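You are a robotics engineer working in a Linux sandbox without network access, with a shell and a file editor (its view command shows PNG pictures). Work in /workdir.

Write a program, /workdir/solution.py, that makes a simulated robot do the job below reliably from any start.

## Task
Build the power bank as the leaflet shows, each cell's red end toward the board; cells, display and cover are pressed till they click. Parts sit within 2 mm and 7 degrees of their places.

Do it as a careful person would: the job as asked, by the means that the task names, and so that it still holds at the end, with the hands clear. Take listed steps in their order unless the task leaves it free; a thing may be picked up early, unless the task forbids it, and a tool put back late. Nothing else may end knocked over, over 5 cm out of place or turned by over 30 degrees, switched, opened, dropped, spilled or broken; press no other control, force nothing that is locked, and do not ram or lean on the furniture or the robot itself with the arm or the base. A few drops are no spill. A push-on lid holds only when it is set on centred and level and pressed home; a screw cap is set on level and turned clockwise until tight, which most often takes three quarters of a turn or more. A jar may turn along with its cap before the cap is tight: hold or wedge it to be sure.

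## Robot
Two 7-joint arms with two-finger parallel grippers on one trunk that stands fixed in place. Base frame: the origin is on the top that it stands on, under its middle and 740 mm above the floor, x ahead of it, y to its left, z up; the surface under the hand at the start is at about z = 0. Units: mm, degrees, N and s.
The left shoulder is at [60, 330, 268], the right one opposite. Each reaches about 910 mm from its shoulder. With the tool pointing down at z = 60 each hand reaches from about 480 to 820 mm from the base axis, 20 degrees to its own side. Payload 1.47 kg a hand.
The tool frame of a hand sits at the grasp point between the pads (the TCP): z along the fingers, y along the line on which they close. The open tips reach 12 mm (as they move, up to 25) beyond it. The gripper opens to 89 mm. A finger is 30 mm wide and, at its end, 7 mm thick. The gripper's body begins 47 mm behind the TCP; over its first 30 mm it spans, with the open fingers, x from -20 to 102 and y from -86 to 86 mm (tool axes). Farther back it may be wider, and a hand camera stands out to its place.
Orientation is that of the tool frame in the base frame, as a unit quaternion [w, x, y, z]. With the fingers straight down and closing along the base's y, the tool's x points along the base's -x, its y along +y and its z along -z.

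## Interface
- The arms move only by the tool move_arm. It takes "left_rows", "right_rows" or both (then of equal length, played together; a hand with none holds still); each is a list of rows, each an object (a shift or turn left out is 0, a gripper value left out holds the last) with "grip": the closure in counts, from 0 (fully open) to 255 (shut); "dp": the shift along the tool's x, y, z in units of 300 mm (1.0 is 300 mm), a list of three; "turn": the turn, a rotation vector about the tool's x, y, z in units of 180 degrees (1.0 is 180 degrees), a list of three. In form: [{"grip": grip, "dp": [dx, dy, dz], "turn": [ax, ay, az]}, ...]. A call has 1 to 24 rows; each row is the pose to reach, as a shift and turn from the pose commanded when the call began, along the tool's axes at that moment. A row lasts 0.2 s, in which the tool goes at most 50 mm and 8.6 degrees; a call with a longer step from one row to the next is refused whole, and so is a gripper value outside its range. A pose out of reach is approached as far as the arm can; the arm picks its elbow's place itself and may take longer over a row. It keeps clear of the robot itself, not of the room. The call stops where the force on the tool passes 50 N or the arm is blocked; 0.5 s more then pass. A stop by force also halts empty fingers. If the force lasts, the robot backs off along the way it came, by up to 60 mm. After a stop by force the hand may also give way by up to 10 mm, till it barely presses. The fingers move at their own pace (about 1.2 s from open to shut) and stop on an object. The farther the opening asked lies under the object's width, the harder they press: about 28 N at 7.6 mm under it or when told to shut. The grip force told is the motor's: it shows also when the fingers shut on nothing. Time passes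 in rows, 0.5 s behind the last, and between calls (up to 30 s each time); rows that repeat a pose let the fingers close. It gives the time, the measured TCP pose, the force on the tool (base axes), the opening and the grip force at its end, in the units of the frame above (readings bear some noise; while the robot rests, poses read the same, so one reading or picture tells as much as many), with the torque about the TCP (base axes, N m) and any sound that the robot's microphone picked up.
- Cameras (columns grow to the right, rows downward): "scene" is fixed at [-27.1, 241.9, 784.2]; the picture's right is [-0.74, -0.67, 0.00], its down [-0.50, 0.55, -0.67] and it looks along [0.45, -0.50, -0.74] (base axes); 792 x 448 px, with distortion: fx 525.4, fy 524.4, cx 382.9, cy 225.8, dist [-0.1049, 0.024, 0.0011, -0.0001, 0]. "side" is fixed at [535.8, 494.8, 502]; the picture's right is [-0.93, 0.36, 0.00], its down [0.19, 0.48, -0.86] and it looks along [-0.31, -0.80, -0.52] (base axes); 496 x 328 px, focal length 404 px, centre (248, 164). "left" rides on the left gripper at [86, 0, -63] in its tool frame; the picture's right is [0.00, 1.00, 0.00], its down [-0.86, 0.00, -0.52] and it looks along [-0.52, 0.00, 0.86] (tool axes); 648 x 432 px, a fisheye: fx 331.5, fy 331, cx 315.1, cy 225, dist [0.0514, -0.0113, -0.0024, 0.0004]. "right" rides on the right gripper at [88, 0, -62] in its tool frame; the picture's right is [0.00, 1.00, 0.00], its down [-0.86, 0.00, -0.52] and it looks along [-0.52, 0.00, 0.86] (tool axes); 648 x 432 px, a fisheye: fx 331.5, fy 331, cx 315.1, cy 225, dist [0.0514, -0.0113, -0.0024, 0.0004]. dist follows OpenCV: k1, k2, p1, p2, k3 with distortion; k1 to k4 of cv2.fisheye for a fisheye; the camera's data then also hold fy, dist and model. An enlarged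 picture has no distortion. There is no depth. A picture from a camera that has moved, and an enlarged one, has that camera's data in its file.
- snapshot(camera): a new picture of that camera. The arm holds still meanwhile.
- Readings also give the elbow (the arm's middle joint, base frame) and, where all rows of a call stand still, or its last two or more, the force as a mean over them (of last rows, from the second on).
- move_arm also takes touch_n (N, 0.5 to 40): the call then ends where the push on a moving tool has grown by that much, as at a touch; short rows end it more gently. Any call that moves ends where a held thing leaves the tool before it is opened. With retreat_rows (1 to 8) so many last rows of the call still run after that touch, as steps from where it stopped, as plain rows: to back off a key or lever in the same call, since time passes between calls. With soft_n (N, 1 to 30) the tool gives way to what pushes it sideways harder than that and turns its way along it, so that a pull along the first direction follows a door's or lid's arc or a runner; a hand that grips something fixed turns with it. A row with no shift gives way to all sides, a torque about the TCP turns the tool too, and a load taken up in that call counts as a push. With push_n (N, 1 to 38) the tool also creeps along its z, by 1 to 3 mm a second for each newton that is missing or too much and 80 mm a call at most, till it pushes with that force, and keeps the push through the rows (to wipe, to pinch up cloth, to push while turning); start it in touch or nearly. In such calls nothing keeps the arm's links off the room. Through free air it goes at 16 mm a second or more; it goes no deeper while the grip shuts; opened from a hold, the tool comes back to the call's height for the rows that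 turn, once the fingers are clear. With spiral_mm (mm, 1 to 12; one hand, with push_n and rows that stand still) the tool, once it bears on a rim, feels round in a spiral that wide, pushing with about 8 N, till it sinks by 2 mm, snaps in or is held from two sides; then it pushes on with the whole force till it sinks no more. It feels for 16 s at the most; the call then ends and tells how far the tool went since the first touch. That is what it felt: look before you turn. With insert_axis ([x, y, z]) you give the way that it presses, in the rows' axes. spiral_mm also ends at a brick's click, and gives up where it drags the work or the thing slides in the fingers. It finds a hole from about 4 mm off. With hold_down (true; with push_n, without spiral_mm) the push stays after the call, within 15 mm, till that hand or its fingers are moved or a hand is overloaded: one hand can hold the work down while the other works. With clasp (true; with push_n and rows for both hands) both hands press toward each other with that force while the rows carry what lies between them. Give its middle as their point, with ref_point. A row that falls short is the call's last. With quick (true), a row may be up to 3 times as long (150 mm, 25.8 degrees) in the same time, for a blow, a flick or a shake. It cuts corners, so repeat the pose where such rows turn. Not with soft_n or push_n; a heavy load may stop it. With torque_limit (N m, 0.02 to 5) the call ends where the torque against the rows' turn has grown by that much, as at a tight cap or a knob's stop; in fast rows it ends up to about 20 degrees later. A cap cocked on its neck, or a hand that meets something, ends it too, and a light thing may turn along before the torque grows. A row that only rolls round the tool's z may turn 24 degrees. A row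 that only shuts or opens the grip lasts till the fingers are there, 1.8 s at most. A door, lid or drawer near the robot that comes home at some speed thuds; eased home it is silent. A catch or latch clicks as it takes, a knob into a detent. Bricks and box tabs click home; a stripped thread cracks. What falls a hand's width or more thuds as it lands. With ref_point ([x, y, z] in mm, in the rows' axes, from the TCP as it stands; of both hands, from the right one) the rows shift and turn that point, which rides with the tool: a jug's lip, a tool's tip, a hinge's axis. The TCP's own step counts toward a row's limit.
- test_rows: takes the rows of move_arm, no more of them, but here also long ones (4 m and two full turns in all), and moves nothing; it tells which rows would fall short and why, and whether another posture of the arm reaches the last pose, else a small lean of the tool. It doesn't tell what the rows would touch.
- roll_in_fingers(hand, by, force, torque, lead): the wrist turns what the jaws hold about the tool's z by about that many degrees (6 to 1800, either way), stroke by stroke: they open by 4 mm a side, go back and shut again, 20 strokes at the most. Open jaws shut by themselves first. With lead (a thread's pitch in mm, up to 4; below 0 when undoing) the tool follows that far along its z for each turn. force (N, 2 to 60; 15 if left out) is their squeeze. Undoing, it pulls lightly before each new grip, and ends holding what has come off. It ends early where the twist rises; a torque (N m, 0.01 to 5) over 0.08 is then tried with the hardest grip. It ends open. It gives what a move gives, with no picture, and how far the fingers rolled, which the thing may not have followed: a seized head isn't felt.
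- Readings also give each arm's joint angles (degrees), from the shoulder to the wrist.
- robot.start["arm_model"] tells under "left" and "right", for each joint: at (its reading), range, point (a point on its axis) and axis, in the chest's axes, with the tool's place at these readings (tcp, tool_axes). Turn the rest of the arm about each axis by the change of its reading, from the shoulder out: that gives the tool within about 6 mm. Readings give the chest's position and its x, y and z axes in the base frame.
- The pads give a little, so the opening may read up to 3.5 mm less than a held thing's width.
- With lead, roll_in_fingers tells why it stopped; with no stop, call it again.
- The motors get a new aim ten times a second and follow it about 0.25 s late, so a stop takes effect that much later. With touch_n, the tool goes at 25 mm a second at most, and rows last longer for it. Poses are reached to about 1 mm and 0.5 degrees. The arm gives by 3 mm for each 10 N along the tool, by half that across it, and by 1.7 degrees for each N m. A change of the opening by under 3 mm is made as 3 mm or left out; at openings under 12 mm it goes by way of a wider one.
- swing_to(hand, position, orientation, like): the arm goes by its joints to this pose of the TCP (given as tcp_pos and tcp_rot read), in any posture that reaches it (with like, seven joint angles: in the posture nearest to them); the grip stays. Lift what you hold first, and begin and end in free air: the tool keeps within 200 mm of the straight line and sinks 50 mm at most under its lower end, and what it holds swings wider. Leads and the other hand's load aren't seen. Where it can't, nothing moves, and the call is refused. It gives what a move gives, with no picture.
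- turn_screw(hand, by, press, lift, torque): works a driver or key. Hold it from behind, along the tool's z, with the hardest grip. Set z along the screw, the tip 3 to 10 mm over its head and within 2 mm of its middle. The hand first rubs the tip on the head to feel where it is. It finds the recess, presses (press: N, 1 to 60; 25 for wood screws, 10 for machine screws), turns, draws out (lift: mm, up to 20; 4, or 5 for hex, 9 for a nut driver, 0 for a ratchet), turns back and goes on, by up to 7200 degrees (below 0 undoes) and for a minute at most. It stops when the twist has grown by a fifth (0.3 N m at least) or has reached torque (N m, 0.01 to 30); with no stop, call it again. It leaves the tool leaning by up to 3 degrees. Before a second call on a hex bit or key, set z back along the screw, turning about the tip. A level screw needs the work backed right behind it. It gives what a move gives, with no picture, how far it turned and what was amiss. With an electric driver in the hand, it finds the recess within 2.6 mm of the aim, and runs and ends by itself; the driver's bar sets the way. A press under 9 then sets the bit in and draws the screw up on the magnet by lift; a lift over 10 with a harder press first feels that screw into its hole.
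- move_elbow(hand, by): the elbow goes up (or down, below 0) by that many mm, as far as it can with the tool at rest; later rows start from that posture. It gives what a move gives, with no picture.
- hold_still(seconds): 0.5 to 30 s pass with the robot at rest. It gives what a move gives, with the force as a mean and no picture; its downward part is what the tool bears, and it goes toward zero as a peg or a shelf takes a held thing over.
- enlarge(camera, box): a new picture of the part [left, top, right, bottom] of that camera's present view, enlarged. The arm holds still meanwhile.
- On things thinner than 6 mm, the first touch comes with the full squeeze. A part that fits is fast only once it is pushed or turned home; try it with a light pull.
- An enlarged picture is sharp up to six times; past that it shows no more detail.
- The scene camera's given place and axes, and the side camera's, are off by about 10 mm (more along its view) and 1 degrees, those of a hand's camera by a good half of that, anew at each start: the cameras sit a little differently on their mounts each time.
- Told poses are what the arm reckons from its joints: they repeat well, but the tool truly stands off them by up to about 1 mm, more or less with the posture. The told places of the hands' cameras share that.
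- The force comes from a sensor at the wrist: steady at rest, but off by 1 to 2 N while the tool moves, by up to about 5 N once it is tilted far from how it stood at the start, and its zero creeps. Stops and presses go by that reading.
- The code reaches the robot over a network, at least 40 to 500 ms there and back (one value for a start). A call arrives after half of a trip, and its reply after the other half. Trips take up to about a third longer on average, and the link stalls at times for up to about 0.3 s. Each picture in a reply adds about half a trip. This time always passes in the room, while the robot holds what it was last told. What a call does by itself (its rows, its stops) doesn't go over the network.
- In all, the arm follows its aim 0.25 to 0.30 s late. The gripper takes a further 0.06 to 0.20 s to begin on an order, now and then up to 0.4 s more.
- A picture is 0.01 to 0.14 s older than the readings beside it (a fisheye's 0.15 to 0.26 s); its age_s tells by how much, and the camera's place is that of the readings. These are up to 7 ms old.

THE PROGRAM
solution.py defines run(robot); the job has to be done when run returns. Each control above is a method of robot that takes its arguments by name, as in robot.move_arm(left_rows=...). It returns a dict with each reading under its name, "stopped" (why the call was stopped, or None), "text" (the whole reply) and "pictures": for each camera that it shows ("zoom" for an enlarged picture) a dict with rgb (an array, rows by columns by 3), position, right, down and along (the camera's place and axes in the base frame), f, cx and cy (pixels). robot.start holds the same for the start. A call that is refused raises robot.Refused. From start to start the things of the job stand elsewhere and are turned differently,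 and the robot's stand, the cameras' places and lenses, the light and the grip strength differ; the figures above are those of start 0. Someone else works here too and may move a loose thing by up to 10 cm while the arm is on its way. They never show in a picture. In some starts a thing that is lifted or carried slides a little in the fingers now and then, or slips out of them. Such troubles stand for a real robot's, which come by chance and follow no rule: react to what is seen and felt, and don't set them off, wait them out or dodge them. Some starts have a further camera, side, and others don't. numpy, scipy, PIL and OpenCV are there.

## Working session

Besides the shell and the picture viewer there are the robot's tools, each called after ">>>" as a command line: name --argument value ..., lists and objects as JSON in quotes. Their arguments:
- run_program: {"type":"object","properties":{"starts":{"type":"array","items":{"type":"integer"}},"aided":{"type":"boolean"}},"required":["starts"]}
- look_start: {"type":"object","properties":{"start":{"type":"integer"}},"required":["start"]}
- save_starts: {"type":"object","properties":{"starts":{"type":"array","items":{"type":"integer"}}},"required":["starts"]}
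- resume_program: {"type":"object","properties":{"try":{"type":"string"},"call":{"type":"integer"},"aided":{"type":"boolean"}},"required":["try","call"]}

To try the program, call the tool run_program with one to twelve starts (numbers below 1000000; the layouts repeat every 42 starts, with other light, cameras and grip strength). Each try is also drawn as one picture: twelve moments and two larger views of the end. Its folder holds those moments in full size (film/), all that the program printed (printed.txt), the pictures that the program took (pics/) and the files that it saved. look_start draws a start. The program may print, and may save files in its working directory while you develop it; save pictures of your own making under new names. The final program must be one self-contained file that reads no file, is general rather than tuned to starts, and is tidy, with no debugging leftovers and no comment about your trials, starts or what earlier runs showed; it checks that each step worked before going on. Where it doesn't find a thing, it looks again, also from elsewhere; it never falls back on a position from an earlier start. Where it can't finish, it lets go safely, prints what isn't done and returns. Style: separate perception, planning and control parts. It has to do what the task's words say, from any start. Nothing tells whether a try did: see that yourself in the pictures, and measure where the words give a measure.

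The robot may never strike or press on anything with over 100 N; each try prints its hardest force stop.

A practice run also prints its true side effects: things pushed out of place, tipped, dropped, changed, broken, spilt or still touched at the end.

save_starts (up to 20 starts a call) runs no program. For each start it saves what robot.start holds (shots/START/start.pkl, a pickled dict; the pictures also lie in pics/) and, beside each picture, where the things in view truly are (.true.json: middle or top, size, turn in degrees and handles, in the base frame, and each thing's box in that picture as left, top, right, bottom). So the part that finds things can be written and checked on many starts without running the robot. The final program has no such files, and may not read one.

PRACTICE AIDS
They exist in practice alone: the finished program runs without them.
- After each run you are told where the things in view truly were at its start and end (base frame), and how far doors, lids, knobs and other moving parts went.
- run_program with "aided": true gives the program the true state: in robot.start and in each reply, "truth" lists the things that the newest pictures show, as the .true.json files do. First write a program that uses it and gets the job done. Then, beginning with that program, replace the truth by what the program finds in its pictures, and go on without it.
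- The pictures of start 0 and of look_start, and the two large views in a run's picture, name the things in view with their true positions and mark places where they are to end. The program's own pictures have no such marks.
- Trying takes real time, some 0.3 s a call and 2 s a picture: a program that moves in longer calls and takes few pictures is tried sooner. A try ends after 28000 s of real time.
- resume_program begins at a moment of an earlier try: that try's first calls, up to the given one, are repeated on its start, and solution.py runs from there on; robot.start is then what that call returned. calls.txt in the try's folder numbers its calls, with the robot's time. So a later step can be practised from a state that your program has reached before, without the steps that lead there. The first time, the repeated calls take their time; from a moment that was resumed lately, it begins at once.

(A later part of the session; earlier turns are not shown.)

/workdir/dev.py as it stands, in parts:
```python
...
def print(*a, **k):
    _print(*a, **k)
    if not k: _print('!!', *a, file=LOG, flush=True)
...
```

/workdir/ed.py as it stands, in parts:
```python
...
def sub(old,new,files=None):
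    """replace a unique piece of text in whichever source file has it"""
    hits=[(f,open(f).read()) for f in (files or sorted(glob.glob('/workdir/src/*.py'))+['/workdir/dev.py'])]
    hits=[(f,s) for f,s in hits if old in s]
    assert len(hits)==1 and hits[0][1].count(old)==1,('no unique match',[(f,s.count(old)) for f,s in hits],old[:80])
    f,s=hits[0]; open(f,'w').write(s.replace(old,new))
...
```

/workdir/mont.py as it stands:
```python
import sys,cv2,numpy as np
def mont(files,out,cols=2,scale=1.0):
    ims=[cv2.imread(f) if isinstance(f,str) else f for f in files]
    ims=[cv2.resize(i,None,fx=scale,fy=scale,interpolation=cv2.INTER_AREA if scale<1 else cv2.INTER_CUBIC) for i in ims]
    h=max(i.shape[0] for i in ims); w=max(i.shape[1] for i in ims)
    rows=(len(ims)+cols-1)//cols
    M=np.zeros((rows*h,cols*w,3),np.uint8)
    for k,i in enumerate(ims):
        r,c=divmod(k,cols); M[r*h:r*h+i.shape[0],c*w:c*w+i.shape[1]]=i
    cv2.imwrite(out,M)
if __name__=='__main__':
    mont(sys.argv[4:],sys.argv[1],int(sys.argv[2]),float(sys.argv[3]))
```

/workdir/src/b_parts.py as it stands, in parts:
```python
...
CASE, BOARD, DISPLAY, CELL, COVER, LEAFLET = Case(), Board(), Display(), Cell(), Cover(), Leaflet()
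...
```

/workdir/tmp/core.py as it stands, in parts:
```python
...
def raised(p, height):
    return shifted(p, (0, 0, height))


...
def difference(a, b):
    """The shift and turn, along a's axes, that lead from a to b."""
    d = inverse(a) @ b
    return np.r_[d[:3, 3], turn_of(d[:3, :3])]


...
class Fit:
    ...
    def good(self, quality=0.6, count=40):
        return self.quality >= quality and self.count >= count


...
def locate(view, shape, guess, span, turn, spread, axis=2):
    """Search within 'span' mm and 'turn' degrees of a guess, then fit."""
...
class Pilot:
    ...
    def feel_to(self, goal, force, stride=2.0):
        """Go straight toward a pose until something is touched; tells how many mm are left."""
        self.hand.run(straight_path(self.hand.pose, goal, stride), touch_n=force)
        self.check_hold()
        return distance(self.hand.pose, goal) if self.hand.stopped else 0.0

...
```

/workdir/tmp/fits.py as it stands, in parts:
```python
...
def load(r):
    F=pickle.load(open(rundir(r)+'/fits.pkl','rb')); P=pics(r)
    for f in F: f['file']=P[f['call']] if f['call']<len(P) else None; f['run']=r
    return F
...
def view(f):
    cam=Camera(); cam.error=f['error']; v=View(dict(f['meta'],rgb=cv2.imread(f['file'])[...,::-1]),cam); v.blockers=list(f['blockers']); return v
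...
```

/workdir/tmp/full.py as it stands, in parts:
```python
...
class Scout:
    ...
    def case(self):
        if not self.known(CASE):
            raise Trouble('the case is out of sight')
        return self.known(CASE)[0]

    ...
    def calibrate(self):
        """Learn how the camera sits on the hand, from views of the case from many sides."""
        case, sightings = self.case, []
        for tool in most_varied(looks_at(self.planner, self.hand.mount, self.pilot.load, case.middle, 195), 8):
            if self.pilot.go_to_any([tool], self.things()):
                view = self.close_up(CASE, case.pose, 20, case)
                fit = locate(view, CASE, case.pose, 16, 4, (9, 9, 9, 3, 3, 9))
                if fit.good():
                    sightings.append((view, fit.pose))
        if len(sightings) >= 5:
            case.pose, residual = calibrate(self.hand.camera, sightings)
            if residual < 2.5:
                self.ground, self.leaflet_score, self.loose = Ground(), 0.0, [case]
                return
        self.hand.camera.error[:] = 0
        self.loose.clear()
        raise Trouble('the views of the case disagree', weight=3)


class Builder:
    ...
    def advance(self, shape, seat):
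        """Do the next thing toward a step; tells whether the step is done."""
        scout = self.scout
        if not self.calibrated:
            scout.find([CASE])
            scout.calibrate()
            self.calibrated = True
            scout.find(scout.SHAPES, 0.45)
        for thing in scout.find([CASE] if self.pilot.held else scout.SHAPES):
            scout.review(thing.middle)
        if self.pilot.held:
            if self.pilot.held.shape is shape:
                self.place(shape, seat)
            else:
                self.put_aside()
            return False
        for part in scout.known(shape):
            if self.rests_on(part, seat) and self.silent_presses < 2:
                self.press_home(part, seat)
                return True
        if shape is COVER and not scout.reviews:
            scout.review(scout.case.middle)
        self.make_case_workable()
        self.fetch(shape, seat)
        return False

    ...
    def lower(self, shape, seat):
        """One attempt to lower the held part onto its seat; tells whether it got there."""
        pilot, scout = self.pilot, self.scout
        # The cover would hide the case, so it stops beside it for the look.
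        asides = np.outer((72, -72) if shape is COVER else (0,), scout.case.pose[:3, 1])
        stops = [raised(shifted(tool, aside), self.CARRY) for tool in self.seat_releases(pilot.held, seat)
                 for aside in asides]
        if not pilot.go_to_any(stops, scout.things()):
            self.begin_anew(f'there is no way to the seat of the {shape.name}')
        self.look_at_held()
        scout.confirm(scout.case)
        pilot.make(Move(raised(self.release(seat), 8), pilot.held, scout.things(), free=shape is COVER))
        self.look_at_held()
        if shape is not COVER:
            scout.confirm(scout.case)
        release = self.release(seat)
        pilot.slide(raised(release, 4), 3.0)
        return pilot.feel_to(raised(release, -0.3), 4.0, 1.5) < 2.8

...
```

```bash
cd /workdir && cat src/f_arm.py src/g_plan.py
```

```text
# ======================================================================== planning

class Arm:
    """Kinematics of one arm. Joint angles come in batches, one posture a row."""

    def __init__(self, start, side):
        model = start['arm_model'][side]
        chest = pose(start['chest position'], np.array(start['chest axes']).T)
        points, axes = apply(chest, model['point']), unit(model['axis']) @ chest[:3, :3].T
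        tool = chest @ pose(model['tcp'], Rotation.from_matrix(np.array(model['tool_axes']).T).as_matrix())
        self.limits = np.array(model['range'], float)
        self._set_chain(points, axes, tool)
        links = self.links(-np.array([model['at']], float))[0]
        self._set_chain(np.array([apply(link, p) for link, p in zip(links, points)]),
                        np.array([link[:3, :3] @ a for link, a in zip(links, axes)]), links[6] @ tool)
        self.shoulder = self.points[0]
        self.signs = np.sign(self.axes[:, 1] + self.axes[:, 2])

    def _set_chain(self, points, axes, tool):
        self.points, self.axes, self.tool = points, axes, tool
        self._twists = np.zeros((7, 4, 4))
        for twist, p, (x, y, z) in zip(self._twists, points, axes):
            twist[:3, :3] = (0, -z, y), (z, 0, -x), (-y, x, 0)
            twist[:3, 3] = -twist[:3, :3] @ p
        self._squares = self._twists @ self._twists

    def links(self, angles):
        """How each link has moved from where it is when all joints read zero."""
        a = np.radians(angles)[..., None, None]
        result = np.eye(4) + np.sin(a) * self._twists + (1 - np.cos(a)) * self._squares
        for joint in range(1, 7):
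            result[:, joint] = result[:, joint - 1] @ result[:, joint]
        return result

    def tools(self, angles):
        return self.links(angles)[:, 6] @ self.tool

    def step(self, angles, targets, damping=1e-4):
        """One least joint step toward the tool poses, as the arm takes it; and the gaps before it."""
        links = self.links(angles)
        tools = links[:, 6] @ self.tool
        axes = np.einsum('njab,jb->nja', links[..., :3, :3], self.axes)
        points = np.einsum('njab,jb->nja', links[..., :3, :3], self.points) + links[..., :3, 3]
        slopes = np.concatenate([np.cross(axes, tools[:, None, :3, 3] - points) / 300, axes], axis=2)
        turns = Rotation.from_matrix(targets[:, :3, :3] @ tools[:, :3, :3].transpose(0, 2, 1)).as_rotvec()
        gaps = np.c_[(targets[:, :3, 3] - tools[:, :3, 3]) / 300, turns]
        normal = slopes.transpose(0, 2, 1) @ slopes + damping * np.eye(6)
        change = np.degrees(slopes @ np.linalg.solve(normal, gaps[..., None]))[..., 0]
        change *= 30 / np.maximum(np.abs(change).max(axis=1, keepdims=True), 30)
        return angles + change, 300 * np.linalg.norm(gaps, axis=1)

    def solve(self, seeds, targets, rounds=25):
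        """Postures near the seeds that reach the tool poses, and which of them do."""
        angles = np.array(seeds, float)
        targets = np.broadcast_to(targets, (len(angles), 4, 4))
        for _ in range(rounds):
            angles, gaps = self.step(angles, targets, 2e-3)
            angles[:, ::2] = wrap(angles[:, ::2])
        return angles, gaps < 0.5

    def room_to_limits(self, angles):
        return np.minimum(angles - self.limits[:, 0], self.limits[:, 1] - angles).min(axis=-1)

    def follow(self, angles, paths, slack=0.0):
        """The postures along paths of tool poses (path, step, 4, 4), and which paths the arm can keep to."""
        postures, kept = np.empty((*paths.shape[:2], 7)), np.ones(len(paths), bool)
        angles = np.broadcast_to(angles, (len(paths), 7))
        for index in range(paths.shape[1]):
            after, gaps = self.step(self.step(angles, paths[:, index])[0], paths[:, index])
            kept &= (gaps < 7 + slack) & (np.abs(after - angles).max(axis=1) < 22 + slack)
            postures[:, index] = angles = after
        return postures, kept


def spheres_along(a, b, radius, count):
    return np.c_[np.linspace(a, b, count), np.full(count, radius)]


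# Spheres round the links, by link, from the shoulder with all joints at zero.
LINK_SPHERES = {0: spheres_along((0, 0, -250), (0, 0, 0), 54, 7),
                1: np.r_[spheres_along((0, 65, 0), (0, 65, 130), 52, 4), [(0, 0, 170, 50)]],
                2: spheres_along((10, 0, 220), (52, 0, 293), 52, 2),
                3: np.r_[spheres_along((52, -70, 293), (0, -65, 370), 52, 2), [(-25, -20, 430, 52)]],
                4: [(-25, 0, 500, 46), (-25, -35, 570, 44), (-25, -35, 635, 42)],
                5: [(-25, 0, 635, 42), (-63, 0, 645, 46), (-101, 0, 635, 46), (-101, 0, 690, 42)]}
DOWN = np.diag([-1.0, 1.0, -1.0])
OPEN = 89.0


def tip_reach(width):
    """How far the finger tips reach beyond the TCP; they swing on an arc."""
    return np.sqrt(55 ** 2 - (width / 2 - 9) ** 2) - 30.05


def hand_spheres(width):
    """Points on the fingers and spheres round the rest of the hand, in the tool frame."""
    half, tip = width / 2, tip_reach(width)
    one_side = [(x, half + y, tip + z, 0) for x in np.linspace(-15, 15, 5) for y, z in ((0, 0), (7, 0))]
    one_side += [(x, half + 13, tip + z, 0) for x in (-15, 0, 15) for z in (-11, -30)]
    one_side += [(0, half + 17, tip - 48, 17), (0, 39 + 0.37 * width, -36 - 0.33 * width, 18),
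                 (0, 24, -72, 33), (0, 10, -115, 39)]
    middle = [(0, 0, -172, 55), (-40, 0, -94, 26), (-40, 0, -112, 26), (94, 0, -81, 22), (65, 0, -115, 12)]
    return np.r_[one_side, np.multiply(one_side, (1, -1, 1, 1)), middle]


def course_of(tool):
    """A tool pose as position, heading and lean (about the base's x and y), which blend well."""
    axis = np.cross((0, 0, -1), tool[:3, 2])
    lean = unit(axis) * np.degrees(np.arctan2(np.linalg.norm(axis), -tool[2, 2]))
    return np.r_[tool[:3, 3], yaw_of(rotvec(-lean) @ tool[:3, :3] @ DOWN), lean[:2]]


def poses_of(courses):
    courses = np.atleast_2d(courses)
    result = np.tile(np.eye(4), (len(courses), 1, 1))
    result[:, :3, :3] = rotvec(courses[:, [4, 5, 3]] * (1, 1, 0)) @ rotvec(courses[:, [3]] * (0, 0, 1)) @ DOWN
    result[:, :3, 3] = courses[:, :3]
    return result


def path_through(courses, stride=30.0, turn=7.0):
    """Tool poses, one a row, from the first course through the others."""
    steps = [courses[0]]
    for a, b in zip(courses[:-1], courses[1:]):
        count = max(np.linalg.norm((b - a)[:3]) / stride, np.linalg.norm((b - a)[3:]) / turn)
        steps.extend(np.linspace(a, b, int(np.ceil(count - 1e-3)) + 1)[1:])
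    return poses_of(np.array(steps))


def courses_through(*tools):
    """The courses of tool poses, each reached from the last by the shorter turn."""
    courses = np.array([course_of(tool) for tool in tools])
    courses[:, 3] = np.unwrap(courses[:, 3], period=360)
    return courses


def straight_path(start, goal, stride=30.0):
    return path_through(courses_through(start, goal), stride)


@dataclass(eq=False)
class Load:
    """What moves with the tool: the fingers' opening and perhaps a part, placed in the tool frame."""
    width: float
    shape: Shape = None
    place: np.ndarray = None

    def spheres(self):
        points = np.zeros((0, 3)) if self.shape is None else apply(self.place, self.shape.outline())
        return np.r_[hand_spheres(self.width), np.c_[points, np.zeros(len(points))]]


class Room:
    """The bench with its walls, the robot's own stand, the resting arm and the leaflet."""
    SIDE_WALL = -500.0

    def __init__(self, own_base, other_base):
        self.own_base, self.other_base = own_base[:2], other_base[:2]
        self.leaflet = None

    def gap(self, points):
        """Distance of points from all that stands fast, but for the table top and the arm in use."""
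        x, y, z = np.moveaxis(points, -1, 0)
        gaps = [y - self.SIDE_WALL - 3,
                np.maximum(np.hypot(x, y) - 62, z - 80),
                box_distance(points, np.eye(4), (-92, -36, 72), (92, 36, 122)),
                segment_distance(points, (0, 0, 110), (-170, 0, 820)) - 28,
                np.linalg.norm(points[..., :2] - self.other_base, axis=-1) - 125,
                np.maximum(self.other_base[1] - 45 - y, 320 - z)]
        if self.leaflet is None:
            return np.min([*gaps, np.maximum(415 - x, 415 - x + (z - 10) * 0.73) * 0.8, 575 - x], axis=0)
        back_wall = self.leaflet.pose[0, 3] + Leaflet.high[1] - 45 * (z > 240)
        return np.min([*gaps, self.leaflet.gap(points) - 4, back_wall - x], axis=0)

    def base_gap(self, points):
        """Distance of points from the flange of the arm in use."""
        return np.maximum(np.linalg.norm(points[..., :2] - self.own_base, axis=-1) - 68, points[..., 2] - 18)

    def guard_gap(self, points):
        """Distance of points from the room that the arm keeps free round its own foot."""
        return segment_distance(points - np.r_[self.own_base, 0], (16.5, 0, 57), (16.5, 0, 81)) - 71


@dataclass
class Move:
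    """One move of a plan: through free air, or straight."""
    goal: np.ndarray
    load: Load
    things: tuple = ()
    free: bool = False


@dataclass
class Beginning:
    """The posture from which a plan begins, and whether the arm has to swing into it first."""
    angles: np.ndarray
    tool: np.ndarray
    swing: bool = False


class Planner:
    """Finds ways on which the arm, the hand and what it holds stay clear of everything."""
    HUB = np.array([335.0, -50.0, 100.0])
    VIAS = ((330, -150), (360, -280), (270, -120), (420, -400))
    SWIVELS = (15, -20, 50, -55, 85)
    JOINT_MARGINS = (7, 7, 7, 4, 7, 7, 8)

    def __init__(self, arm, room):
        self.arm, self.room = arm, room
        self.owners = np.array([link for link, group in LINK_SPHERES.items() for _ in group])
        spheres = np.concatenate(list(LINK_SPHERES.values()))
        self.centres, self.radii = spheres[:, :3] + arm.shoulder, spheres[:, 3]
        # At the hub the arm can change its posture while the hand stays nearly in place.
        hub = poses_of(np.r_[self.HUB, 180 + self.bearing(self.HUB), 0, 0])
        self.hub = hub[0]
        self.hub_postures = [arm.solve(self.seeds(hub, swivel), hub)[0][0] for swivel in self.SWIVELS]

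    def bearing(self, points):
        away = np.asarray(points)[..., :2] - self.arm.shoulder[:2]
        return np.degrees(np.arctan2(away[..., 1], away[..., 0]))

    # ---- clearances; each is a margin that must not fall below zero

    def hand_margins(self, tools, load, things):
        """Margins of the hand's spheres at tool poses (..., 4, 4), and their places."""
        spheres = load.spheres()
        points = spheres[:, :3] @ np.swapaxes(tools[..., :3, :3], -1, -2) + tools[..., None, :3, 3]
        gaps = np.minimum(self.room.gap(points), self.room.base_gap(points))
        hand = np.arange(len(spheres)) < len(hand_spheres(load.width))
        gaps = np.where(hand, np.minimum(gaps, self.room.guard_gap(points)), gaps)
        low = hand & (points[..., 2] - spheres[:, 3] < 60)
        if low.any():
            near = points[low]
            gaps[low] = np.min([gaps[low], near[:, 2] - 1.2, *(thing.gap(near) - 0.8 for thing in things)], axis=0)
        return gaps - spheres[:, 3] + 8 * ~hand, points

    def margins(self, postures, load, things, slack=0.0):
        """Margins of the hand, the links and the joints in postures (n, 7); the hand gets little of the slack."""
        links = self.arm.links(postures)
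        hand, points = self.hand_margins(links[:, 6] @ self.arm.tool, load, things)
        moved = links[:, self.owners]
        centres = np.einsum('nsab,sb->nsa', moved[..., :3, :3], self.centres) + moved[..., :3, 3]
        walls = (self.room.gap(centres) - self.radii - np.where(self.owners <= 3, 22, 8))[:, self.owners > 0]
        inner, outer = self.owners <= 1, self.owners >= 4
        ends = np.concatenate([points, centres[:, outer]], axis=1)
        sizes = np.r_[load.spheres()[:, 3] + 12, self.radii[outer] + np.where(self.owners[outer] == 4, 28, 12)]
        own = np.min([np.linalg.norm(ends - centre[:, None], axis=-1) - radius for centre, radius
                      in zip(centres[:, inner].swapaxes(0, 1), self.radii[inner])], axis=0) - sizes
        joints = np.minimum(postures - self.arm.limits[:, 0], self.arm.limits[:, 1] - postures) - self.JOINT_MARGINS
        # With the upper arm upright and the elbow bent sideways, the arm's choice can't be foreseen.
        singular = np.hypot(postures[:, [1]], np.abs(postures[:, [2]]) - 90) - 16
        return np.concatenate([hand + slack / 4, *(part + slack for part in (walls, own, joints, singular))], axis=1)

    def first_clear(self, angles, paths, load, things=(), slack=0.0):
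        """The first of the paths that is clear and the posture at its end, or None.

        A margin that is short already at the start must not grow shorter."""
        length = max(map(len, paths))
        padded = np.array([path[np.minimum(np.arange(length), len(path) - 1)] for path in paths])
        postures, kept = self.arm.follow(angles, padded, slack)
        kept &= self.arm.room_to_limits(postures).min(axis=1) > 0
        for path, along in zip(itertools.compress(paths, kept), postures[kept]):
            margins = self.margins(along[:len(path)], load, things, slack)
            if np.all(margins >= np.minimum(margins[0], 0) - 0.5):
                return path, along[-1]
        return None

    # ---- ways through free air

    def lifted(self, tool, load, height):
        spheres = load.spheres()
        lowest = np.min(apply(tool, spheres[:, :3])[:, 2] - spheres[:, 3])
        return course_of(raised(tool, max(0.0, height - lowest)))

    def way(self, angles, start, goal, load, things, slack=0.0):
        """A clear path to the goal: up, across (straight or by the middle of the bench), down."""
        height = max([32.0, *(thing.top + 9 for thing in things)])
        begin, end = course_of(start), course_of(goal)
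        a, b = self.lifted(start, load, height), self.lifted(goal, load, height)
        short = wrap(b[3] - a[3])
        direct, detours = [], [[] for _ in self.VIAS]
        for turn in (short, short - np.copysign(360, short)):
            b[3] = end[3] = a[3] + turn
            direct.append([begin, a, b.copy(), end.copy()])
            for paths, via in zip(detours, self.VIAS):
                for turned, leaned in itertools.product(((0.5, 0.5), (0, 1), (1, 1), (0, 0)), (0, 1)):
                    middle = [np.r_[via, max(a[2], b[2]), a[3] + share * turn, leaned * near[4:]]
                              for share, near in zip(turned, (a, b))]
                    paths.append([begin, a, *middle, b.copy(), end.copy()])
        for group in (direct, *detours):
            paths = [self.kept_high(path_through(courses), load, height, start, goal) for courses in group]
            found = self.first_clear(angles, paths, load, things, slack)
            if found:
                return found
        return None

    @staticmethod
    def kept_high(path, load, height, start, goal):
        """The path raised wherever a turn of the hand would dip its load, but for over its two ends."""
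        spheres = load.spheres()
        lowest = np.min(path[:, 2, :3] @ spheres[:, :3].T + path[:, 2, 3:] - spheres[:, 3], axis=1)
        away = np.min([np.abs(path - end)[:, :2].max(axis=(1, 2)) for end in (start, goal)], axis=0) > 1e-3
        path[:, 2, 3] += away * np.maximum(height - lowest, 0)
        return path

    def path_for(self, angles, start, move, slack=0.0):
        if move.free:
            return self.way(angles, start, move.goal, move.load, move.things, slack)
        return self.first_clear(angles, [straight_path(start, move.goal, 12.0)], move.load, move.things, slack)

    def rehearse(self, angles, start, moves, slack=0.0):
        """The posture after these moves, made one after the other; None if the arm can't make them."""
        for move in moves:
            found = self.path_for(angles, start, move, slack)
            if found is None:
                return None
            angles, start = found[1], move.goal
        return angles

    # ---- postures

    def seeds(self, tools, swivel):
        """Rough postures for tool poses, with the elbow swung round by so much."""
        bearing = self.bearing(tools[:, :3, 3])
        heading = np.degrees(np.arctan2(-tools[:, 1, 0], -tools[:, 0, 0]))
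        angles = np.tile([0.0, 0, swivel, 130, 0, 50, 0], (len(tools), 1))
        angles[:, 0], angles[:, 6] = bearing - swivel, wrap(180 + bearing - heading)
        return angles * self.arm.signs

    def reachable(self, tools, load):
        """For each tool pose and swivel: whether a clear posture reaches it."""
        result = np.zeros((len(tools), len(self.SWIVELS)), bool)
        for index, swivel in enumerate(self.SWIVELS):
            angles, reached = self.arm.solve(self.seeds(tools, swivel), tools)
            result[:, index] = reached & (self.margins(angles, load, ()).min(axis=1) >= 0)
        return result

    def beginnings(self, here, swivels):
        """Where a plan may begin: as the arm stands, or at the hub in one of the given swivels."""
        return [here, *(Beginning(angles, self.hub, True) for angles in itertools.compress(self.hub_postures, swivels))]

    def first_possible(self, here, choices):
        """The beginning and the index of the first list of moves that can be made, else None."""
        swivels = [self.reachable(moves[-1].goal[None], moves[-1].load)[0] for moves in choices]
        for stay in (True, False):
            for index, moves in enumerate(choices):
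                for begin in self.beginnings(here, swivels[index]) if swivels[index].any() else ():
                    if begin.swing != stay and self.rehearse(begin.angles, begin.tool, moves) is not None:
                        return begin, index
        return None
```

```bash
cd /workdir && cat src/h_grips.py; cat ed.py lg.sh build.sh
```

```text
@dataclass(eq=False)
class Grip:
    """A tool pose that takes a part, and where the part then is in the tool frame."""
    hold: Hold
    tool: np.ndarray
    place: np.ndarray
    opening: float
    cost: float

    @property
    def hover(self):
        return nudged(self.tool, (0, 0, -55, 0, 0, 0))


def skewed_extent(shape, hold, skew):
    """How much farther a part reaches toward each finger when the hand is skewed against it."""
    half, length = hold.width / 2, shape.high[1 if hold.turn else 0]
    c, s = np.cos(np.radians(skew)), abs(np.sin(np.radians(skew)))
    return round(min(half * c + length * s, (half + 15 * s) / c) - half)


def all_grips(thing, tool_now, limit):
    """The grips of a thing up to a cost, the plainest first; of equals, the one that the tool turns less for."""
    grips, shape = [], thing.shape
    for hold in shape.holds:
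        back, across = pose((0, 0, -tip_reach(hold.width))), rot('z', hold.turn)
        askew = [(rot('x', roll) @ rot('z', skew), abs(roll) * (1 if roll in shape.rolls else 5) + 2 * abs(skew),
                  skewed_extent(shape, hold, skew)) for roll in hold.rolls for skew in hold.skews]
        for pitch, flip in itertools.product(np.arange(-hold.pitch, hold.pitch + 1, 10), (0, 180)):
            lean = rot('y', pitch)
            rotation = across @ lean @ rot('z', flip) @ DOWN
            # A leaning finger holds with its lower corner, which therefore comes near the middle.
            corner = 15 * np.sign(pitch) * (max(0.0, 1 - abs(pitch) / 40) * np.eye(3)[0] - lean[:, 0])
            sink = min(0.07 * abs(pitch), 2.4) * (shape.low[2] < 0)
            for (rank, level), offset in itertools.product(enumerate(hold.levels), hold.offsets):
                tool = pose(across @ (corner + (offset, 0, level - sink)), rotation) @ back
                cost = hold.cost + 0.4 * abs(offset - hold.offsets[0]) + 0.6 * abs(pitch) + 5 * rank
                # The shutting fingers turn a skewed part about this point, till it is square to them.
                pivot, place = np.array((0 if hold.turn else offset, 0, 0)), inverse(tool)
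                grips += [Grip(hold, thing.pose @ pose(pivot - turn @ pivot, turn) @ tool, place,
                               hold.width + 2 * (play + wider), cost + more + tight)
                          for turn, more, wider in askew for play, tight in ((5.5, 0), (2.7, 7))
                          if cost + more + tight <= limit]
    return sorted(grips, key=lambda grip: grip.cost - grip.tool[:3, 0] @ tool_now[:3, 0])


def clear_grips(planner, grips, others):
    """Those of the grips for which the hand has room, each with the swivels that reach it."""
    for first in range(0, len(grips), 120):
        batch, found = grips[first:first + 120], []
        for opening in {grip.opening for grip in batch}:
            group, load = [grip for grip in batch if grip.opening == opening], Load(opening)
            margins = planner.hand_margins(np.array([grip.tool for grip in group]), load, others)[0]
            group = list(itertools.compress(group, margins.min(axis=1) >= 0))
            if group:
                found += zip(group, planner.reachable(np.array([grip.tool for grip in group]), load))
        yield from sorted((entry for entry in found if entry[1].any()), key=lambda entry: batch.index(entry[0]))


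def release_width(width):
    return width + 4.5


def seat_releases(planner, load, seat, things):
    """Tool poses from which the held part can be let go onto its seat, the gentlest first."""
    shape, found = load.shape, []
    falls = np.arange(0, shape.drop + 0.1, 0.5)
    for roll in shape.rolls:
        tools = np.array([seat @ pose((0, 0, shape.proud + fall), rot('x', roll)) @ inverse(load.place)
                          for fall in falls])
        clear = planner.hand_margins(tools, Load(release_width(load.width)), things)[0].min(axis=1) >= 0
        if clear.any():
            found.append((falls[clear][0] + 0.5 * abs(roll), tools[clear][0]))
    return [tool for _, tool in sorted(found, key=lambda entry: entry[0])]


def free_places(planner, thing, others, ground):
    """Poses at which a thing could lie well in reach and well apart from the others; on even ground first."""
    shape, spots = thing.shape, np.mgrid[160:460:20, -330:30:20].reshape(2, -1).T
    radii = np.linalg.norm(spots - planner.arm.shoulder[:2], axis=1)
    footprint = patch('', (shape.low[0] - 4, shape.high[0] + 4), (shape.low[1] - 12, shape.high[1] + 12), 0, (13, 5))[1]
    found = []
    for (x, y), turn in itertools.product(spots[(radii > 280) & (radii < 440)], (0, 30, -30, 60, -60, 90, -90, 180)):
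        place = flat_pose(x, y, 1.5 - shape.low[2], yaw_of(thing.pose) + turn)
        points = apply(place, footprint)
        if all(other.gap(points).min() > 12 for other in others) and planner.room.gap(points).min() > 70:
            evenness = ground.evenness(points[thing.gap(points) > 10])
            found.append((distance(place, thing.pose) + 0.3 * abs(turn) - 3000 * min(evenness, 0.97), place))
    return [place for _, place in sorted(found, key=lambda entry: entry[0])]


def lies_on(part, case):
    """Whether some of a part is over the case."""
    points = apply(inverse(case.pose), np.r_[part.outline(), [part.middle]])
    return bool(np.any(np.all(np.abs(points[:, :2]) < np.array(case.shape.high[:2]) - 2, axis=1)))


def pick_moves(thing, grip, others):
    empty, held = Load(grip.opening), Load(grip.hold.width, thing.shape, grip.place)
    return [Move(grip.hover, empty, (thing, *others), free=True), Move(grip.tool, empty, others),
            Move(grip.hover, held, others)]


def place_moves(load, release, others):
    return [Move(raised(release, 40), load, others, free=True), Move(release, load, others)]


@dataclass
class Transfer:
    begin: Beginning
    grip: Grip
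    release: np.ndarray


def plan_transfer(planner, here, thing, grips, others, releases, hovering):
    """A way to take a thing by one of the grips and bring it to one of releases(load).

    A hand that hovers already keeps its posture, and may use up some of the margins left for the unforeseen."""
    tried, slack = [], 5.0 * hovering
    for grip, swivels in clear_grips(planner, grips, others):
        if sum(angle_between(grip.tool, tool) < 1 for tool in tried) >= 2:
            continue
        load = Load(grip.hold.width, thing.shape, grip.place)
        goals = releases(load)[:24]
        if len(goals):
            goals = list(itertools.compress(goals, planner.reachable(np.array(goals), load).any(axis=1)))[:3]
        if not goals:
            continue
        for begin in [here] if hovering else planner.beginnings(here, swivels):
            angles = planner.rehearse(begin.angles, begin.tool, pick_moves(thing, grip, others), slack)
            for goal in goals if angles is not None else ():
                if planner.rehearse(angles, grip.hover, place_moves(load, goal, others), slack) is not None:
                    return Transfer(begin, grip, goal)
        tried.append(grip.tool)
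        if len(tried) > 30:
            break
    return None


def press_poses(thing, tool_now, lean):
    """Tool poses that put the shut finger tips on the middle of a part; along it and least turned first.

    A leaning hand presses with the lower corner of its tips."""
    top = thing.pose @ pose((0, 0, thing.shape.high[2]))
    tools = [top @ pose(rotation=rot('z', turn) @ rot('y', pitch) @ DOWN) @ pose((15 * np.sign(pitch), 0, -tip_reach(0)))
             for turn in range(0, 360, 30) for pitch in {lean, -lean}]
    return sorted(tools, key=lambda tool: -tool[:3, 0] @ tool_now[:3, 0] - 9 * abs(tool[:3, 0] @ top[:3, 0]))


def workable(planner, place, lean):
    """Whether the hand can bring every part to a case at this pose and press it, leaning no more than so."""
    for shape, seat in STEPS:
        part = Thing(shape, place @ seat)
        grips = all_grips(part, planner.hub, 0.6 * lean + 1)
        if (next(clear_grips(planner, grips, ()), None) is None
                or not planner.reachable(np.array(press_poses(part, planner.hub, lean)), Load(0)).any()):
            return False
    return True


def look_pose(mount, point, distance_mm, heading, pitch=0.0, roll=0.0):
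    """The tool pose from which the camera (at 'mount' in the tool frame) has a point in its middle."""
    rotation = rot('z', heading) @ DOWN @ rot('y', pitch) @ rot('x', roll)
    return pose(point - rotation @ apply(mount, (0, 0, distance_mm)), rotation)


def looks_at(planner, mount, load, point, distance_mm):
    """The tool poses in reach from which the camera sees a point; the plainest first."""
    tools = np.array([look_pose(mount, point, distance_mm, 180 + planner.bearing(point) + turn, pitch, roll)
                      for pitch, roll in ((0, 0), (20, 0), (5, 20), (5, -20), (-15, 0), (35, 0))
                      for turn in (0, 35, -35, 70, -70, 105, -105, 140, -140)])
    return tools[planner.reachable(tools, load).any(axis=1)]


def most_varied(tools, count):
    """Some of the tool poses that differ most in their turn, in the order of their headings."""
    chosen = list(tools[:1])
    while len(chosen) < min(count, len(tools)):
        ways = np.array([np.r_[tool[:3, 0], 3 * tool[:3, 2]] for tool in (*chosen, *tools)])
        gaps = np.linalg.norm(ways[len(chosen):, None] - ways[:len(chosen)], axis=-1).min(axis=1)
        chosen.append(tools[gaps.argmax()])
    return sorted(chosen, key=lambda tool: wrap(course_of(tool)[3] - course_of(tools[0])[3]))


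def vantage(planner, bearing, radius, height, pitch):
    """A tool pose high over the bench, with the camera on the side away from the arm's base."""
    x, y, _ = planner.arm.shoulder + rot('z', bearing) @ (radius, 0, 0)
    return pose((x, y, height), rot('z', bearing + 180) @ DOWN @ rot('y', pitch))
import glob
def sub(old,new,files=None):
    """replace a unique piece of text in whichever source file has it"""
    hits=[(f,open(f).read()) for f in (files or sorted(glob.glob('/workdir/src/*.py'))+['/workdir/dev.py'])]
    hits=[(f,s) for f,s in hits if old in s]
    assert len(hits)==1 and hits[0][1].count(old)==1,('no unique match',[(f,s.count(old)) for f,s in hits],old[:80])
    f,s=hits[0]; open(f,'w').write(s.replace(old,new))
def block(begin,end,new):
    """replace from 'begin' up to (not including) 'end' (None: to the end of the file)"""
    hits=[(f,open(f).read()) for f in sorted(glob.glob('/workdir/src/*.py'))]
    hits=[(f,s) for f,s in hits if begin in s]
    assert len(hits)==1 and hits[0][1].count(begin)==1,('no unique match',begin)
    f,s=hits[0]; a=s.index(begin); b=len(s) if end is None else s.index(end,a+1); open(f,'w').write(s[:a]+new+s[b:])
# usage: lg.sh run_start from to  (compact log)
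grep -v "^  #.*\(move_arm [0-9]* {}  \|hold_still\)" runs/$1/log.txt | grep -v "^< \(fetch\|place\|press_home\|lay_down\|shift\)\|^> plan\|^> sweep" | cut -c1-${4:-170} | sed -n "$2,$3p"
cat src/[a-i]_*.py > tmp/core.py; cat src/[a-z]_*.py > tmp/full.py
if [ "$1" = final ]; then cp tmp/full.py solution.py; else cat tmp/full.py ${1:-dev.py} > solution.py; fi
python3 -m py_compile solution.py
```

```bash
cd /workdir && grep -n "calibrate\|!!" runs/024_start8/log.txt | cut -c1-200 | head -40; grep -h "calibrate case" runs/02[0-4]_*/log.txt | awk '{print $8}' | sort | uniq -c
```

```text
12:  fit p4 calibrate case span 16 q 0.96 n 579 (274.2 -180.6 15.3 | -1.4 -0.9 60.6) d [ 2.3  9.6  1.7  0.3  1.7 -0.2]
15:  fit p5 calibrate case span 16 q 0.96 n 739 (271.9 -173.9 12.4 | -1.9 -1.4 60.7) d [ 6.9 15.  -1.3 -0.2  1.2 -0.1]
18:  fit p6 calibrate case span 16 q 0.66 n 483 (269.0 -180.2 10.0 | -1.9 -2.2 60.3) d [-0.1 14.5 -3.3 -0.2  0.4 -0.5]
21:  fit p7 calibrate case span 16 q 0.97 n 739 (267.9 -183.3 12.5 | -1.3 -1.2 60.7) d [-3.3 14.  -0.7  0.4  1.4 -0.1]
24:  fit p8 calibrate case span 16 q 0.68 n 643 (281.4 -186.4 12.9 | -0.5 -2.1 60.1) d [ 0.6  0.6 -0.9  1.2  0.5 -0.7]
29:  fit p9 calibrate case span 16 q 0.97 n 698 (285.2 -185.5 12.3 | -1.7 -0.6 60.7) d [ 3.2 -2.2 -1.7  0.   2.  -0.1]
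32:  fit p10 calibrate case span 16 q 0.97 n 593 (278.5 -173.3 13.3 | -2.2 -1.4 61.0) d [10.6  9.6 -0.7 -0.5  1.2  0.3]
35:  fit p11 calibrate case span 16 q 0.97 n 616 (283.5 -175.0 11.9 | -1.9 -1.1 60.7) d [11.5  4.4 -2.2 -0.2  1.5 -0.1]
36:calibrated 8 [-7.92, -3.94, 10.31, 0.31, 0.25, -0.12] (276.8 -181.2 2.1 | -1.6 -1.2 60.8) residual 2.90
37:!! board: the views of the case disagree
48:  fit p14 calibrate case span 16 q 0.96 n 739 (271.7 -173.9 12.3 | -1.9 -1.4 60.7) d [ 7.  15.  -1.2 -0.2  1.2 -0.1]
51:  fit p15 calibrate case span 16 q 0.96 n 506 (271.2 -187.1 12.9 | -0.9 -0.7 60.9) d [-4.8  9.  -0.2  0.8  1.9  0.1]
54:  fit p16 calibrate case span 16 q 0.97 n 739 (268.0 -183.4 12.4 | -1.3 -1.2 60.7) d [-3.1 13.6 -0.7  0.4  1.4 -0.1]
57:  fit p17 calibrate case span 16 q 0.87 n 643 (281.7 -186.6 13.6 | -1.7 -0.3 60.8) d [ 0.8  0.1 -0.1 -0.   2.3  0. ]
62:  fit p18 calibrate case span 16 q 0.97 n 698 (285.0 -185.4 12.1 | -1.7 -0.6 60.6) d [ 3.4 -2.2 -1.7  0.   2.  -0.1]
65:  fit p19 calibrate case span 16 q 0.97 n 616 (283.7 -175.1 11.7 | -1.9 -1.1 60.7) d [11.8  4.  -2.4 -0.3  1.6 -0.1]
68:  fit p20 calibrate case span 16 q 0.98 n 611 (277.7 -170.8 10.8 | -2.0 -1.6 61.0) d [12.5 11.3 -3.1 -0.3  1.1  0.2]
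69:calibrated 7 [-7.36, -3.56, 10.45, 0.39, 0.08, -0.95] (276.8 -181.3 2.1 | -1.6 -1.0 61.6) residual 0.56
491:!! The power bank is built.
      1 0.35
      1 0.66
      1 0.68
      1 0.84
      2 0.85
      2 0.86
      1 0.87
      1 0.88
      1 0.89
      2 0.90
      6 0.91
      1 0.92
      1 0.93
      3 0.94
      6 0.95
     26 0.96
     68 0.97
     17 0.98
```

```bash
cd /workdir && cat tmp/fits.py; ls runs | tail -12; ls tmp | tr '\n' ' '
```

```text
import sys; sys.path.insert(0,'.'); sys.path.insert(0,'tmp')
from full import *
import pickle,glob,os
from mont import mont
np.set_printoptions(precision=2,suppress=True,linewidth=200)
SHP={s.name:s for s in (CASE,BOARD,DISPLAY,CELL,COVER)}
def rundir(r): return glob.glob('runs/%s*'%r)[0] if not os.path.isdir(r) else r
def pics(r): return [f for f in sorted(glob.glob(rundir(r)+'/pics/*.png'),key=lambda f:int(os.path.basename(f).split('_')[0])) if not os.path.basename(f).startswith('000')]
def load(r):
    F=pickle.load(open(rundir(r)+'/fits.pkl','rb')); P=pics(r)
    for f in F: f['file']=P[f['call']] if f['call']<len(P) else None; f['run']=r
    return F
def shape_of(f): return Case([(SHP[n],p) for n,p in f.get('content',())]) if f['shape']=='case' else SHP[f['shape']]
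def view(f):
    cam=Camera(); cam.error=f['error']; v=View(dict(f['meta'],rgb=cv2.imread(f['file'])[...,::-1]),cam); v.blockers=list(f['blockers']); return v
def draw(v,sh,pl,size=480,gamma=0.7,crop=1.2):
    im=(255*(v.rgb[...,::-1]/255.)**gamma).astype(np.uint8).copy()
    u=np.clip(v.project(apply(pl,sh.outline())),0,v.size); c=(u.min(0)+u.max(0))/2; h=max((u.max(0)-u.min(0)).max()/2*crop,20)
    if not crop: c=v.size/2; h=v.size.max()/2
    k=size/(2*h); M=np.array([[k,0,size/2-k*c[0]],[0,k,size/2-k*c[1]]]); im=cv2.warpAffine(im,M,(size,size),flags=cv2.INTER_CUBIC)
    e,px,n=visible_edges(v,sh,pl); m=match_edges(v,sh,pl,1.6*sh.tolerance); tol=sh.tolerance*max(3.6,v.pixels_per_mm(pl[:3,3])); ok={tuple(p) for p in m.points[np.abs(m.gaps(pl))<tol]} if len(m.points) else set()
    for p,q in zip(px,e.points): cv2.circle(im,tuple(np.round((p*k+M[:,2])*16).astype(int).tolist()),14,(0,255,0) if tuple(q) in ok else (0,255,255),-1,cv2.LINE_AA,4)
    return im
def label(im,t): cv2.putText(im,t,(4,16),0,0.5,(255,255,255),3); cv2.putText(im,t,(4,16),0,0.5,(0,0,0),1); return im
if __name__=='__main__':
    ims=[]; crop=1.2
    for a in sys.argv[1:]:
        if a=='full': crop=0; continue
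        if '_' in a: F=load(a); continue
        fs=[f for f in F if f['call']==int(a)]
        if not fs: ims.append(label(cv2.resize(cv2.imread(pics(F[0]['run'])[int(a)]),(480,320)),'p'+a)); continue
        f=max(fs,key=lambda f:f['q']); ims.append(label(draw(view(f),shape_of(f),f['pose'],crop=crop),'%s p%s %s q%.2f n%d'%(f['run'],a,f['shape'],f['q'],f['n'])))
    mont(ims,'tmp/a.png',3,1)
023_start0
023_start1
023_start2
023_start3
024_start1
024_start4
024_start5
024_start6
024_start7
024_start8
025_start5
026_start7
a.png b.png bview.py c.png cal0.py cal23.npy core.py dev_t.py e1.py e2.py e3.py e4.py e40.py e41.py e42.py e43.py ex_ctl.py findtest.py fits.py full.py geo_common.py geofit.py geofit2.py hubdev.py hubs.py kin0.py l.txt leaf.py m.png m.py o1.txt o2.py o2.txt ortho.py ov.py ov2.py p1.txt p2.txt picktest.py plantest.py refit.py t1.py t10.py t11.py t12.py t13.py t14.py t15.py t2.py t5.py t6.py t7.py t8.py t9.py top.py tune.py twin.py twin2.py twin3.py w3.py w4.py w5.py w6.py why.py why2.py 
```

```bash
cd /workdir && cat > tmp/t20.py <<'E'
from fits import *
for r in sorted(glob.glob('runs/02[0-4]_*')):
    F=load(r)
    for f in F:
        if f['who']=='calibrate' and f['q']<0.9:
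            v=view(f); p=f['pose']; out=[round(f['q'],2)]
            for k in range(3):
                g=locate(v,CASE,p,2,1,f['spread']); p=g.pose; out.append(round(g.quality,2))
            print(r,f['call'],out,difference(f['pose'],p))
E
cd /workdir && PYTHONPATH=tmp OMP_NUM_THREADS=1 timeout 500 python3 tmp/t20.py
```

```text
Traceback (most recent call last):
  File "/workdir/tmp/t20.py", line 1, in <module>
    from fits import *
  File "/workdir/tmp/fits.py", line 2, in <module>
    from full import *
  File "/workdir/tmp/full.py", line 18, in <module>
    import cv2
ModuleNotFoundError: No module named 'cv2'
```

```bash
cd /workdir && OMP_NUM_THREADS=1 timeout 500 python3 tmp/t20.py
```

```text
runs/021_start23 6 [np.float64(0.88), np.float64(0.88), np.float64(0.88), np.float64(0.88)] [-0. -0. -0.  0.  0.  0.]
runs/022_start1 12 [np.float64(0.9), np.float64(0.9), np.float64(0.9), np.float64(0.9)] [-0.14  0.02  0.14  0.08 -0.05  0.  ]
runs/022_start3 6 [np.float64(0.86), np.float64(0.86), np.float64(0.86), np.float64(0.86)] [ 0.  0.  0.  0. -0.  0.]
runs/023_start1 11 [np.float64(0.89), np.float64(0.89), np.float64(0.89), np.float64(0.89)] [-0.07  0.01  0.07  0.04 -0.01  0.  ]
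runs/024_start1 11 [np.float64(0.9), np.float64(0.9), np.float64(0.9), np.float64(0.9)] [-0.05  0.01  0.05  0.03 -0.01  0.  ]
runs/024_start4 4 [np.float64(0.86), np.float64(0.86), np.float64(0.86), np.float64(0.86)] [-0.  0.  0.  0. -0. -0.]
runs/024_start5 6 [np.float64(0.85), np.float64(0.85), np.float64(0.85), np.float64(0.85)] [ 0.   -0.    0.    0.01 -0.   -0.  ]
runs/024_start5 10 [np.float64(0.35), np.float64(0.37), np.float64(0.38), np.float64(0.37)] [ 0.25 -1.39  1.32  0.27 -0.63 -0.64]
runs/024_start6 29 [np.float64(0.84), np.float64(0.84), np.float64(0.84), np.float64(0.84)] [-0.   -0.   -0.    0.    0.01 -0.  ]
runs/024_start7 5 [np.float64(0.85), np.float64(0.85), np.float64(0.85), np.float64(0.85)] [-0.   -0.   -0.   -0.01  0.   -0.  ]
runs/024_start8 6 [np.float64(0.66), np.float64(0.66), np.float64(0.66), np.float64(0.66)] [ 0.04  0.04 -0.07 -0.05  0.01  0.01]
runs/024_start8 8 [np.float64(0.68), np.float64(0.69), np.float64(0.69), np.float64(0.69)] [-0.    0.   -0.    0.08  0.01  0.  ]
runs/024_start8 17 [np.float64(0.87), np.float64(0.87), np.float64(0.87), np.float64(0.87)] [-0.    0.   -0.01 -0.    0.01  0.  ]
```

```bash
cd /workdir && OMP_NUM_THREADS=1 python3 tmp/fits.py 024_start8 6 8 17 024_start5 10 6 024_start4 4 && echo ok
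```

```text
ok
```

View /workdir/tmp/a.png

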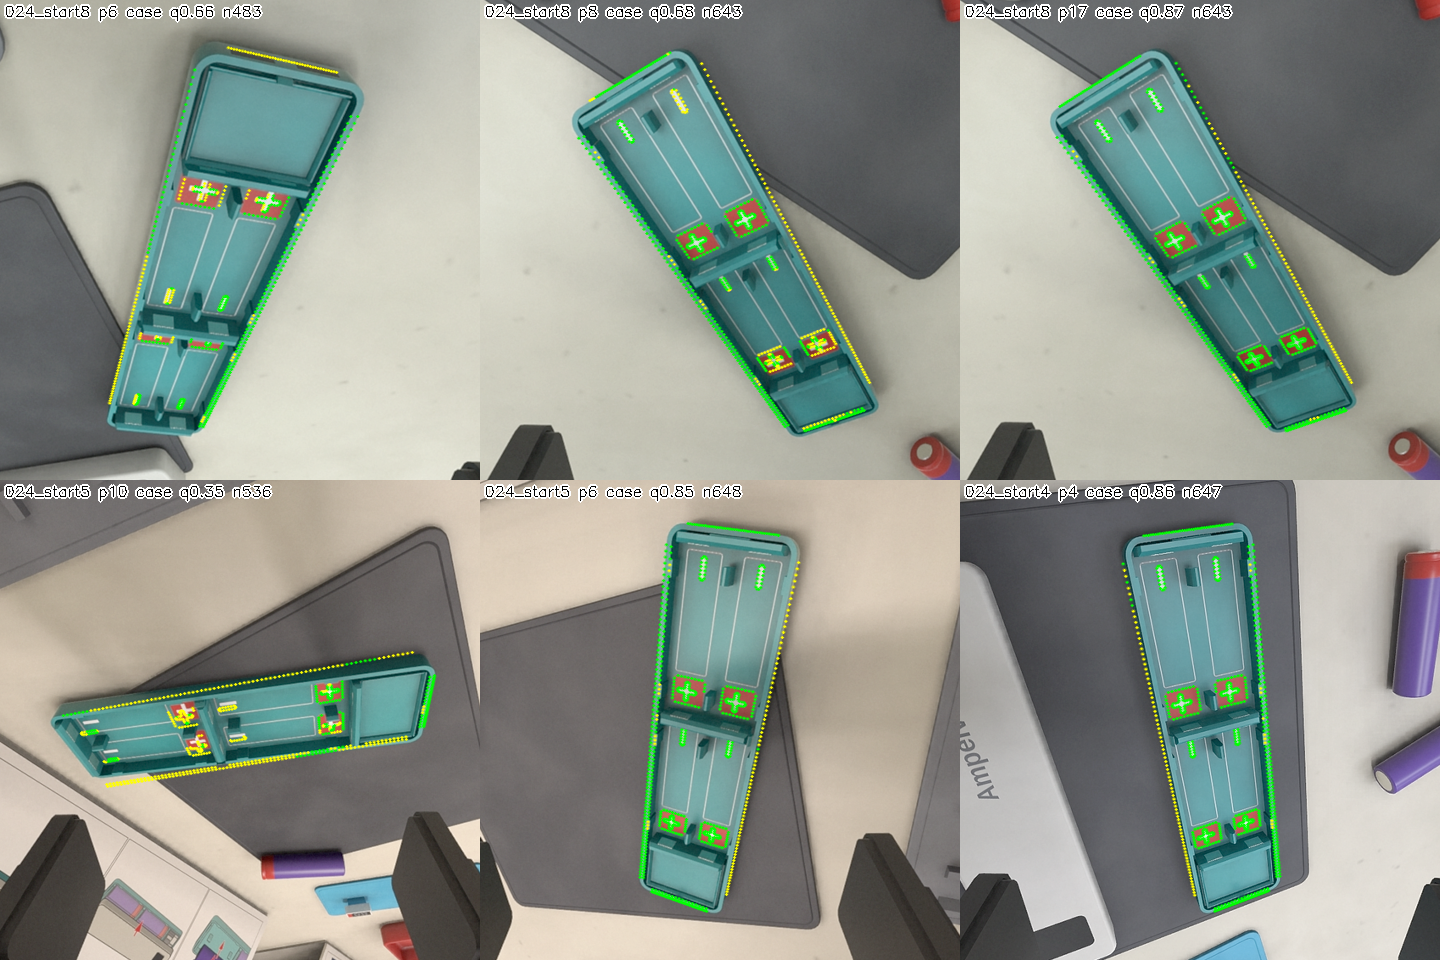

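```bash
cd /workdir && cat > tmp/e44.py <<'E'
from ed import *
sub("""                if fit.good():
                    sightings.append((view, fit.pose))
""","""                if fit.good(0.8):
                    case.pose = fit.pose
                    sightings.append((view, fit.pose))
""")
sub("""        return pilot.feel_to(raised(release, -0.3), 4.0, 1.5) < 2.8""","""        return pilot.feel_to(raised(release, -0.3), 4.0, 1.5) < shape.play[2]""")
sub("self.silent_presses < 2:","self.silent_presses < 3:")
E
PYTHONPATH=. python3 tmp/e44.py && sh build.sh
```

```text
(no output)
```

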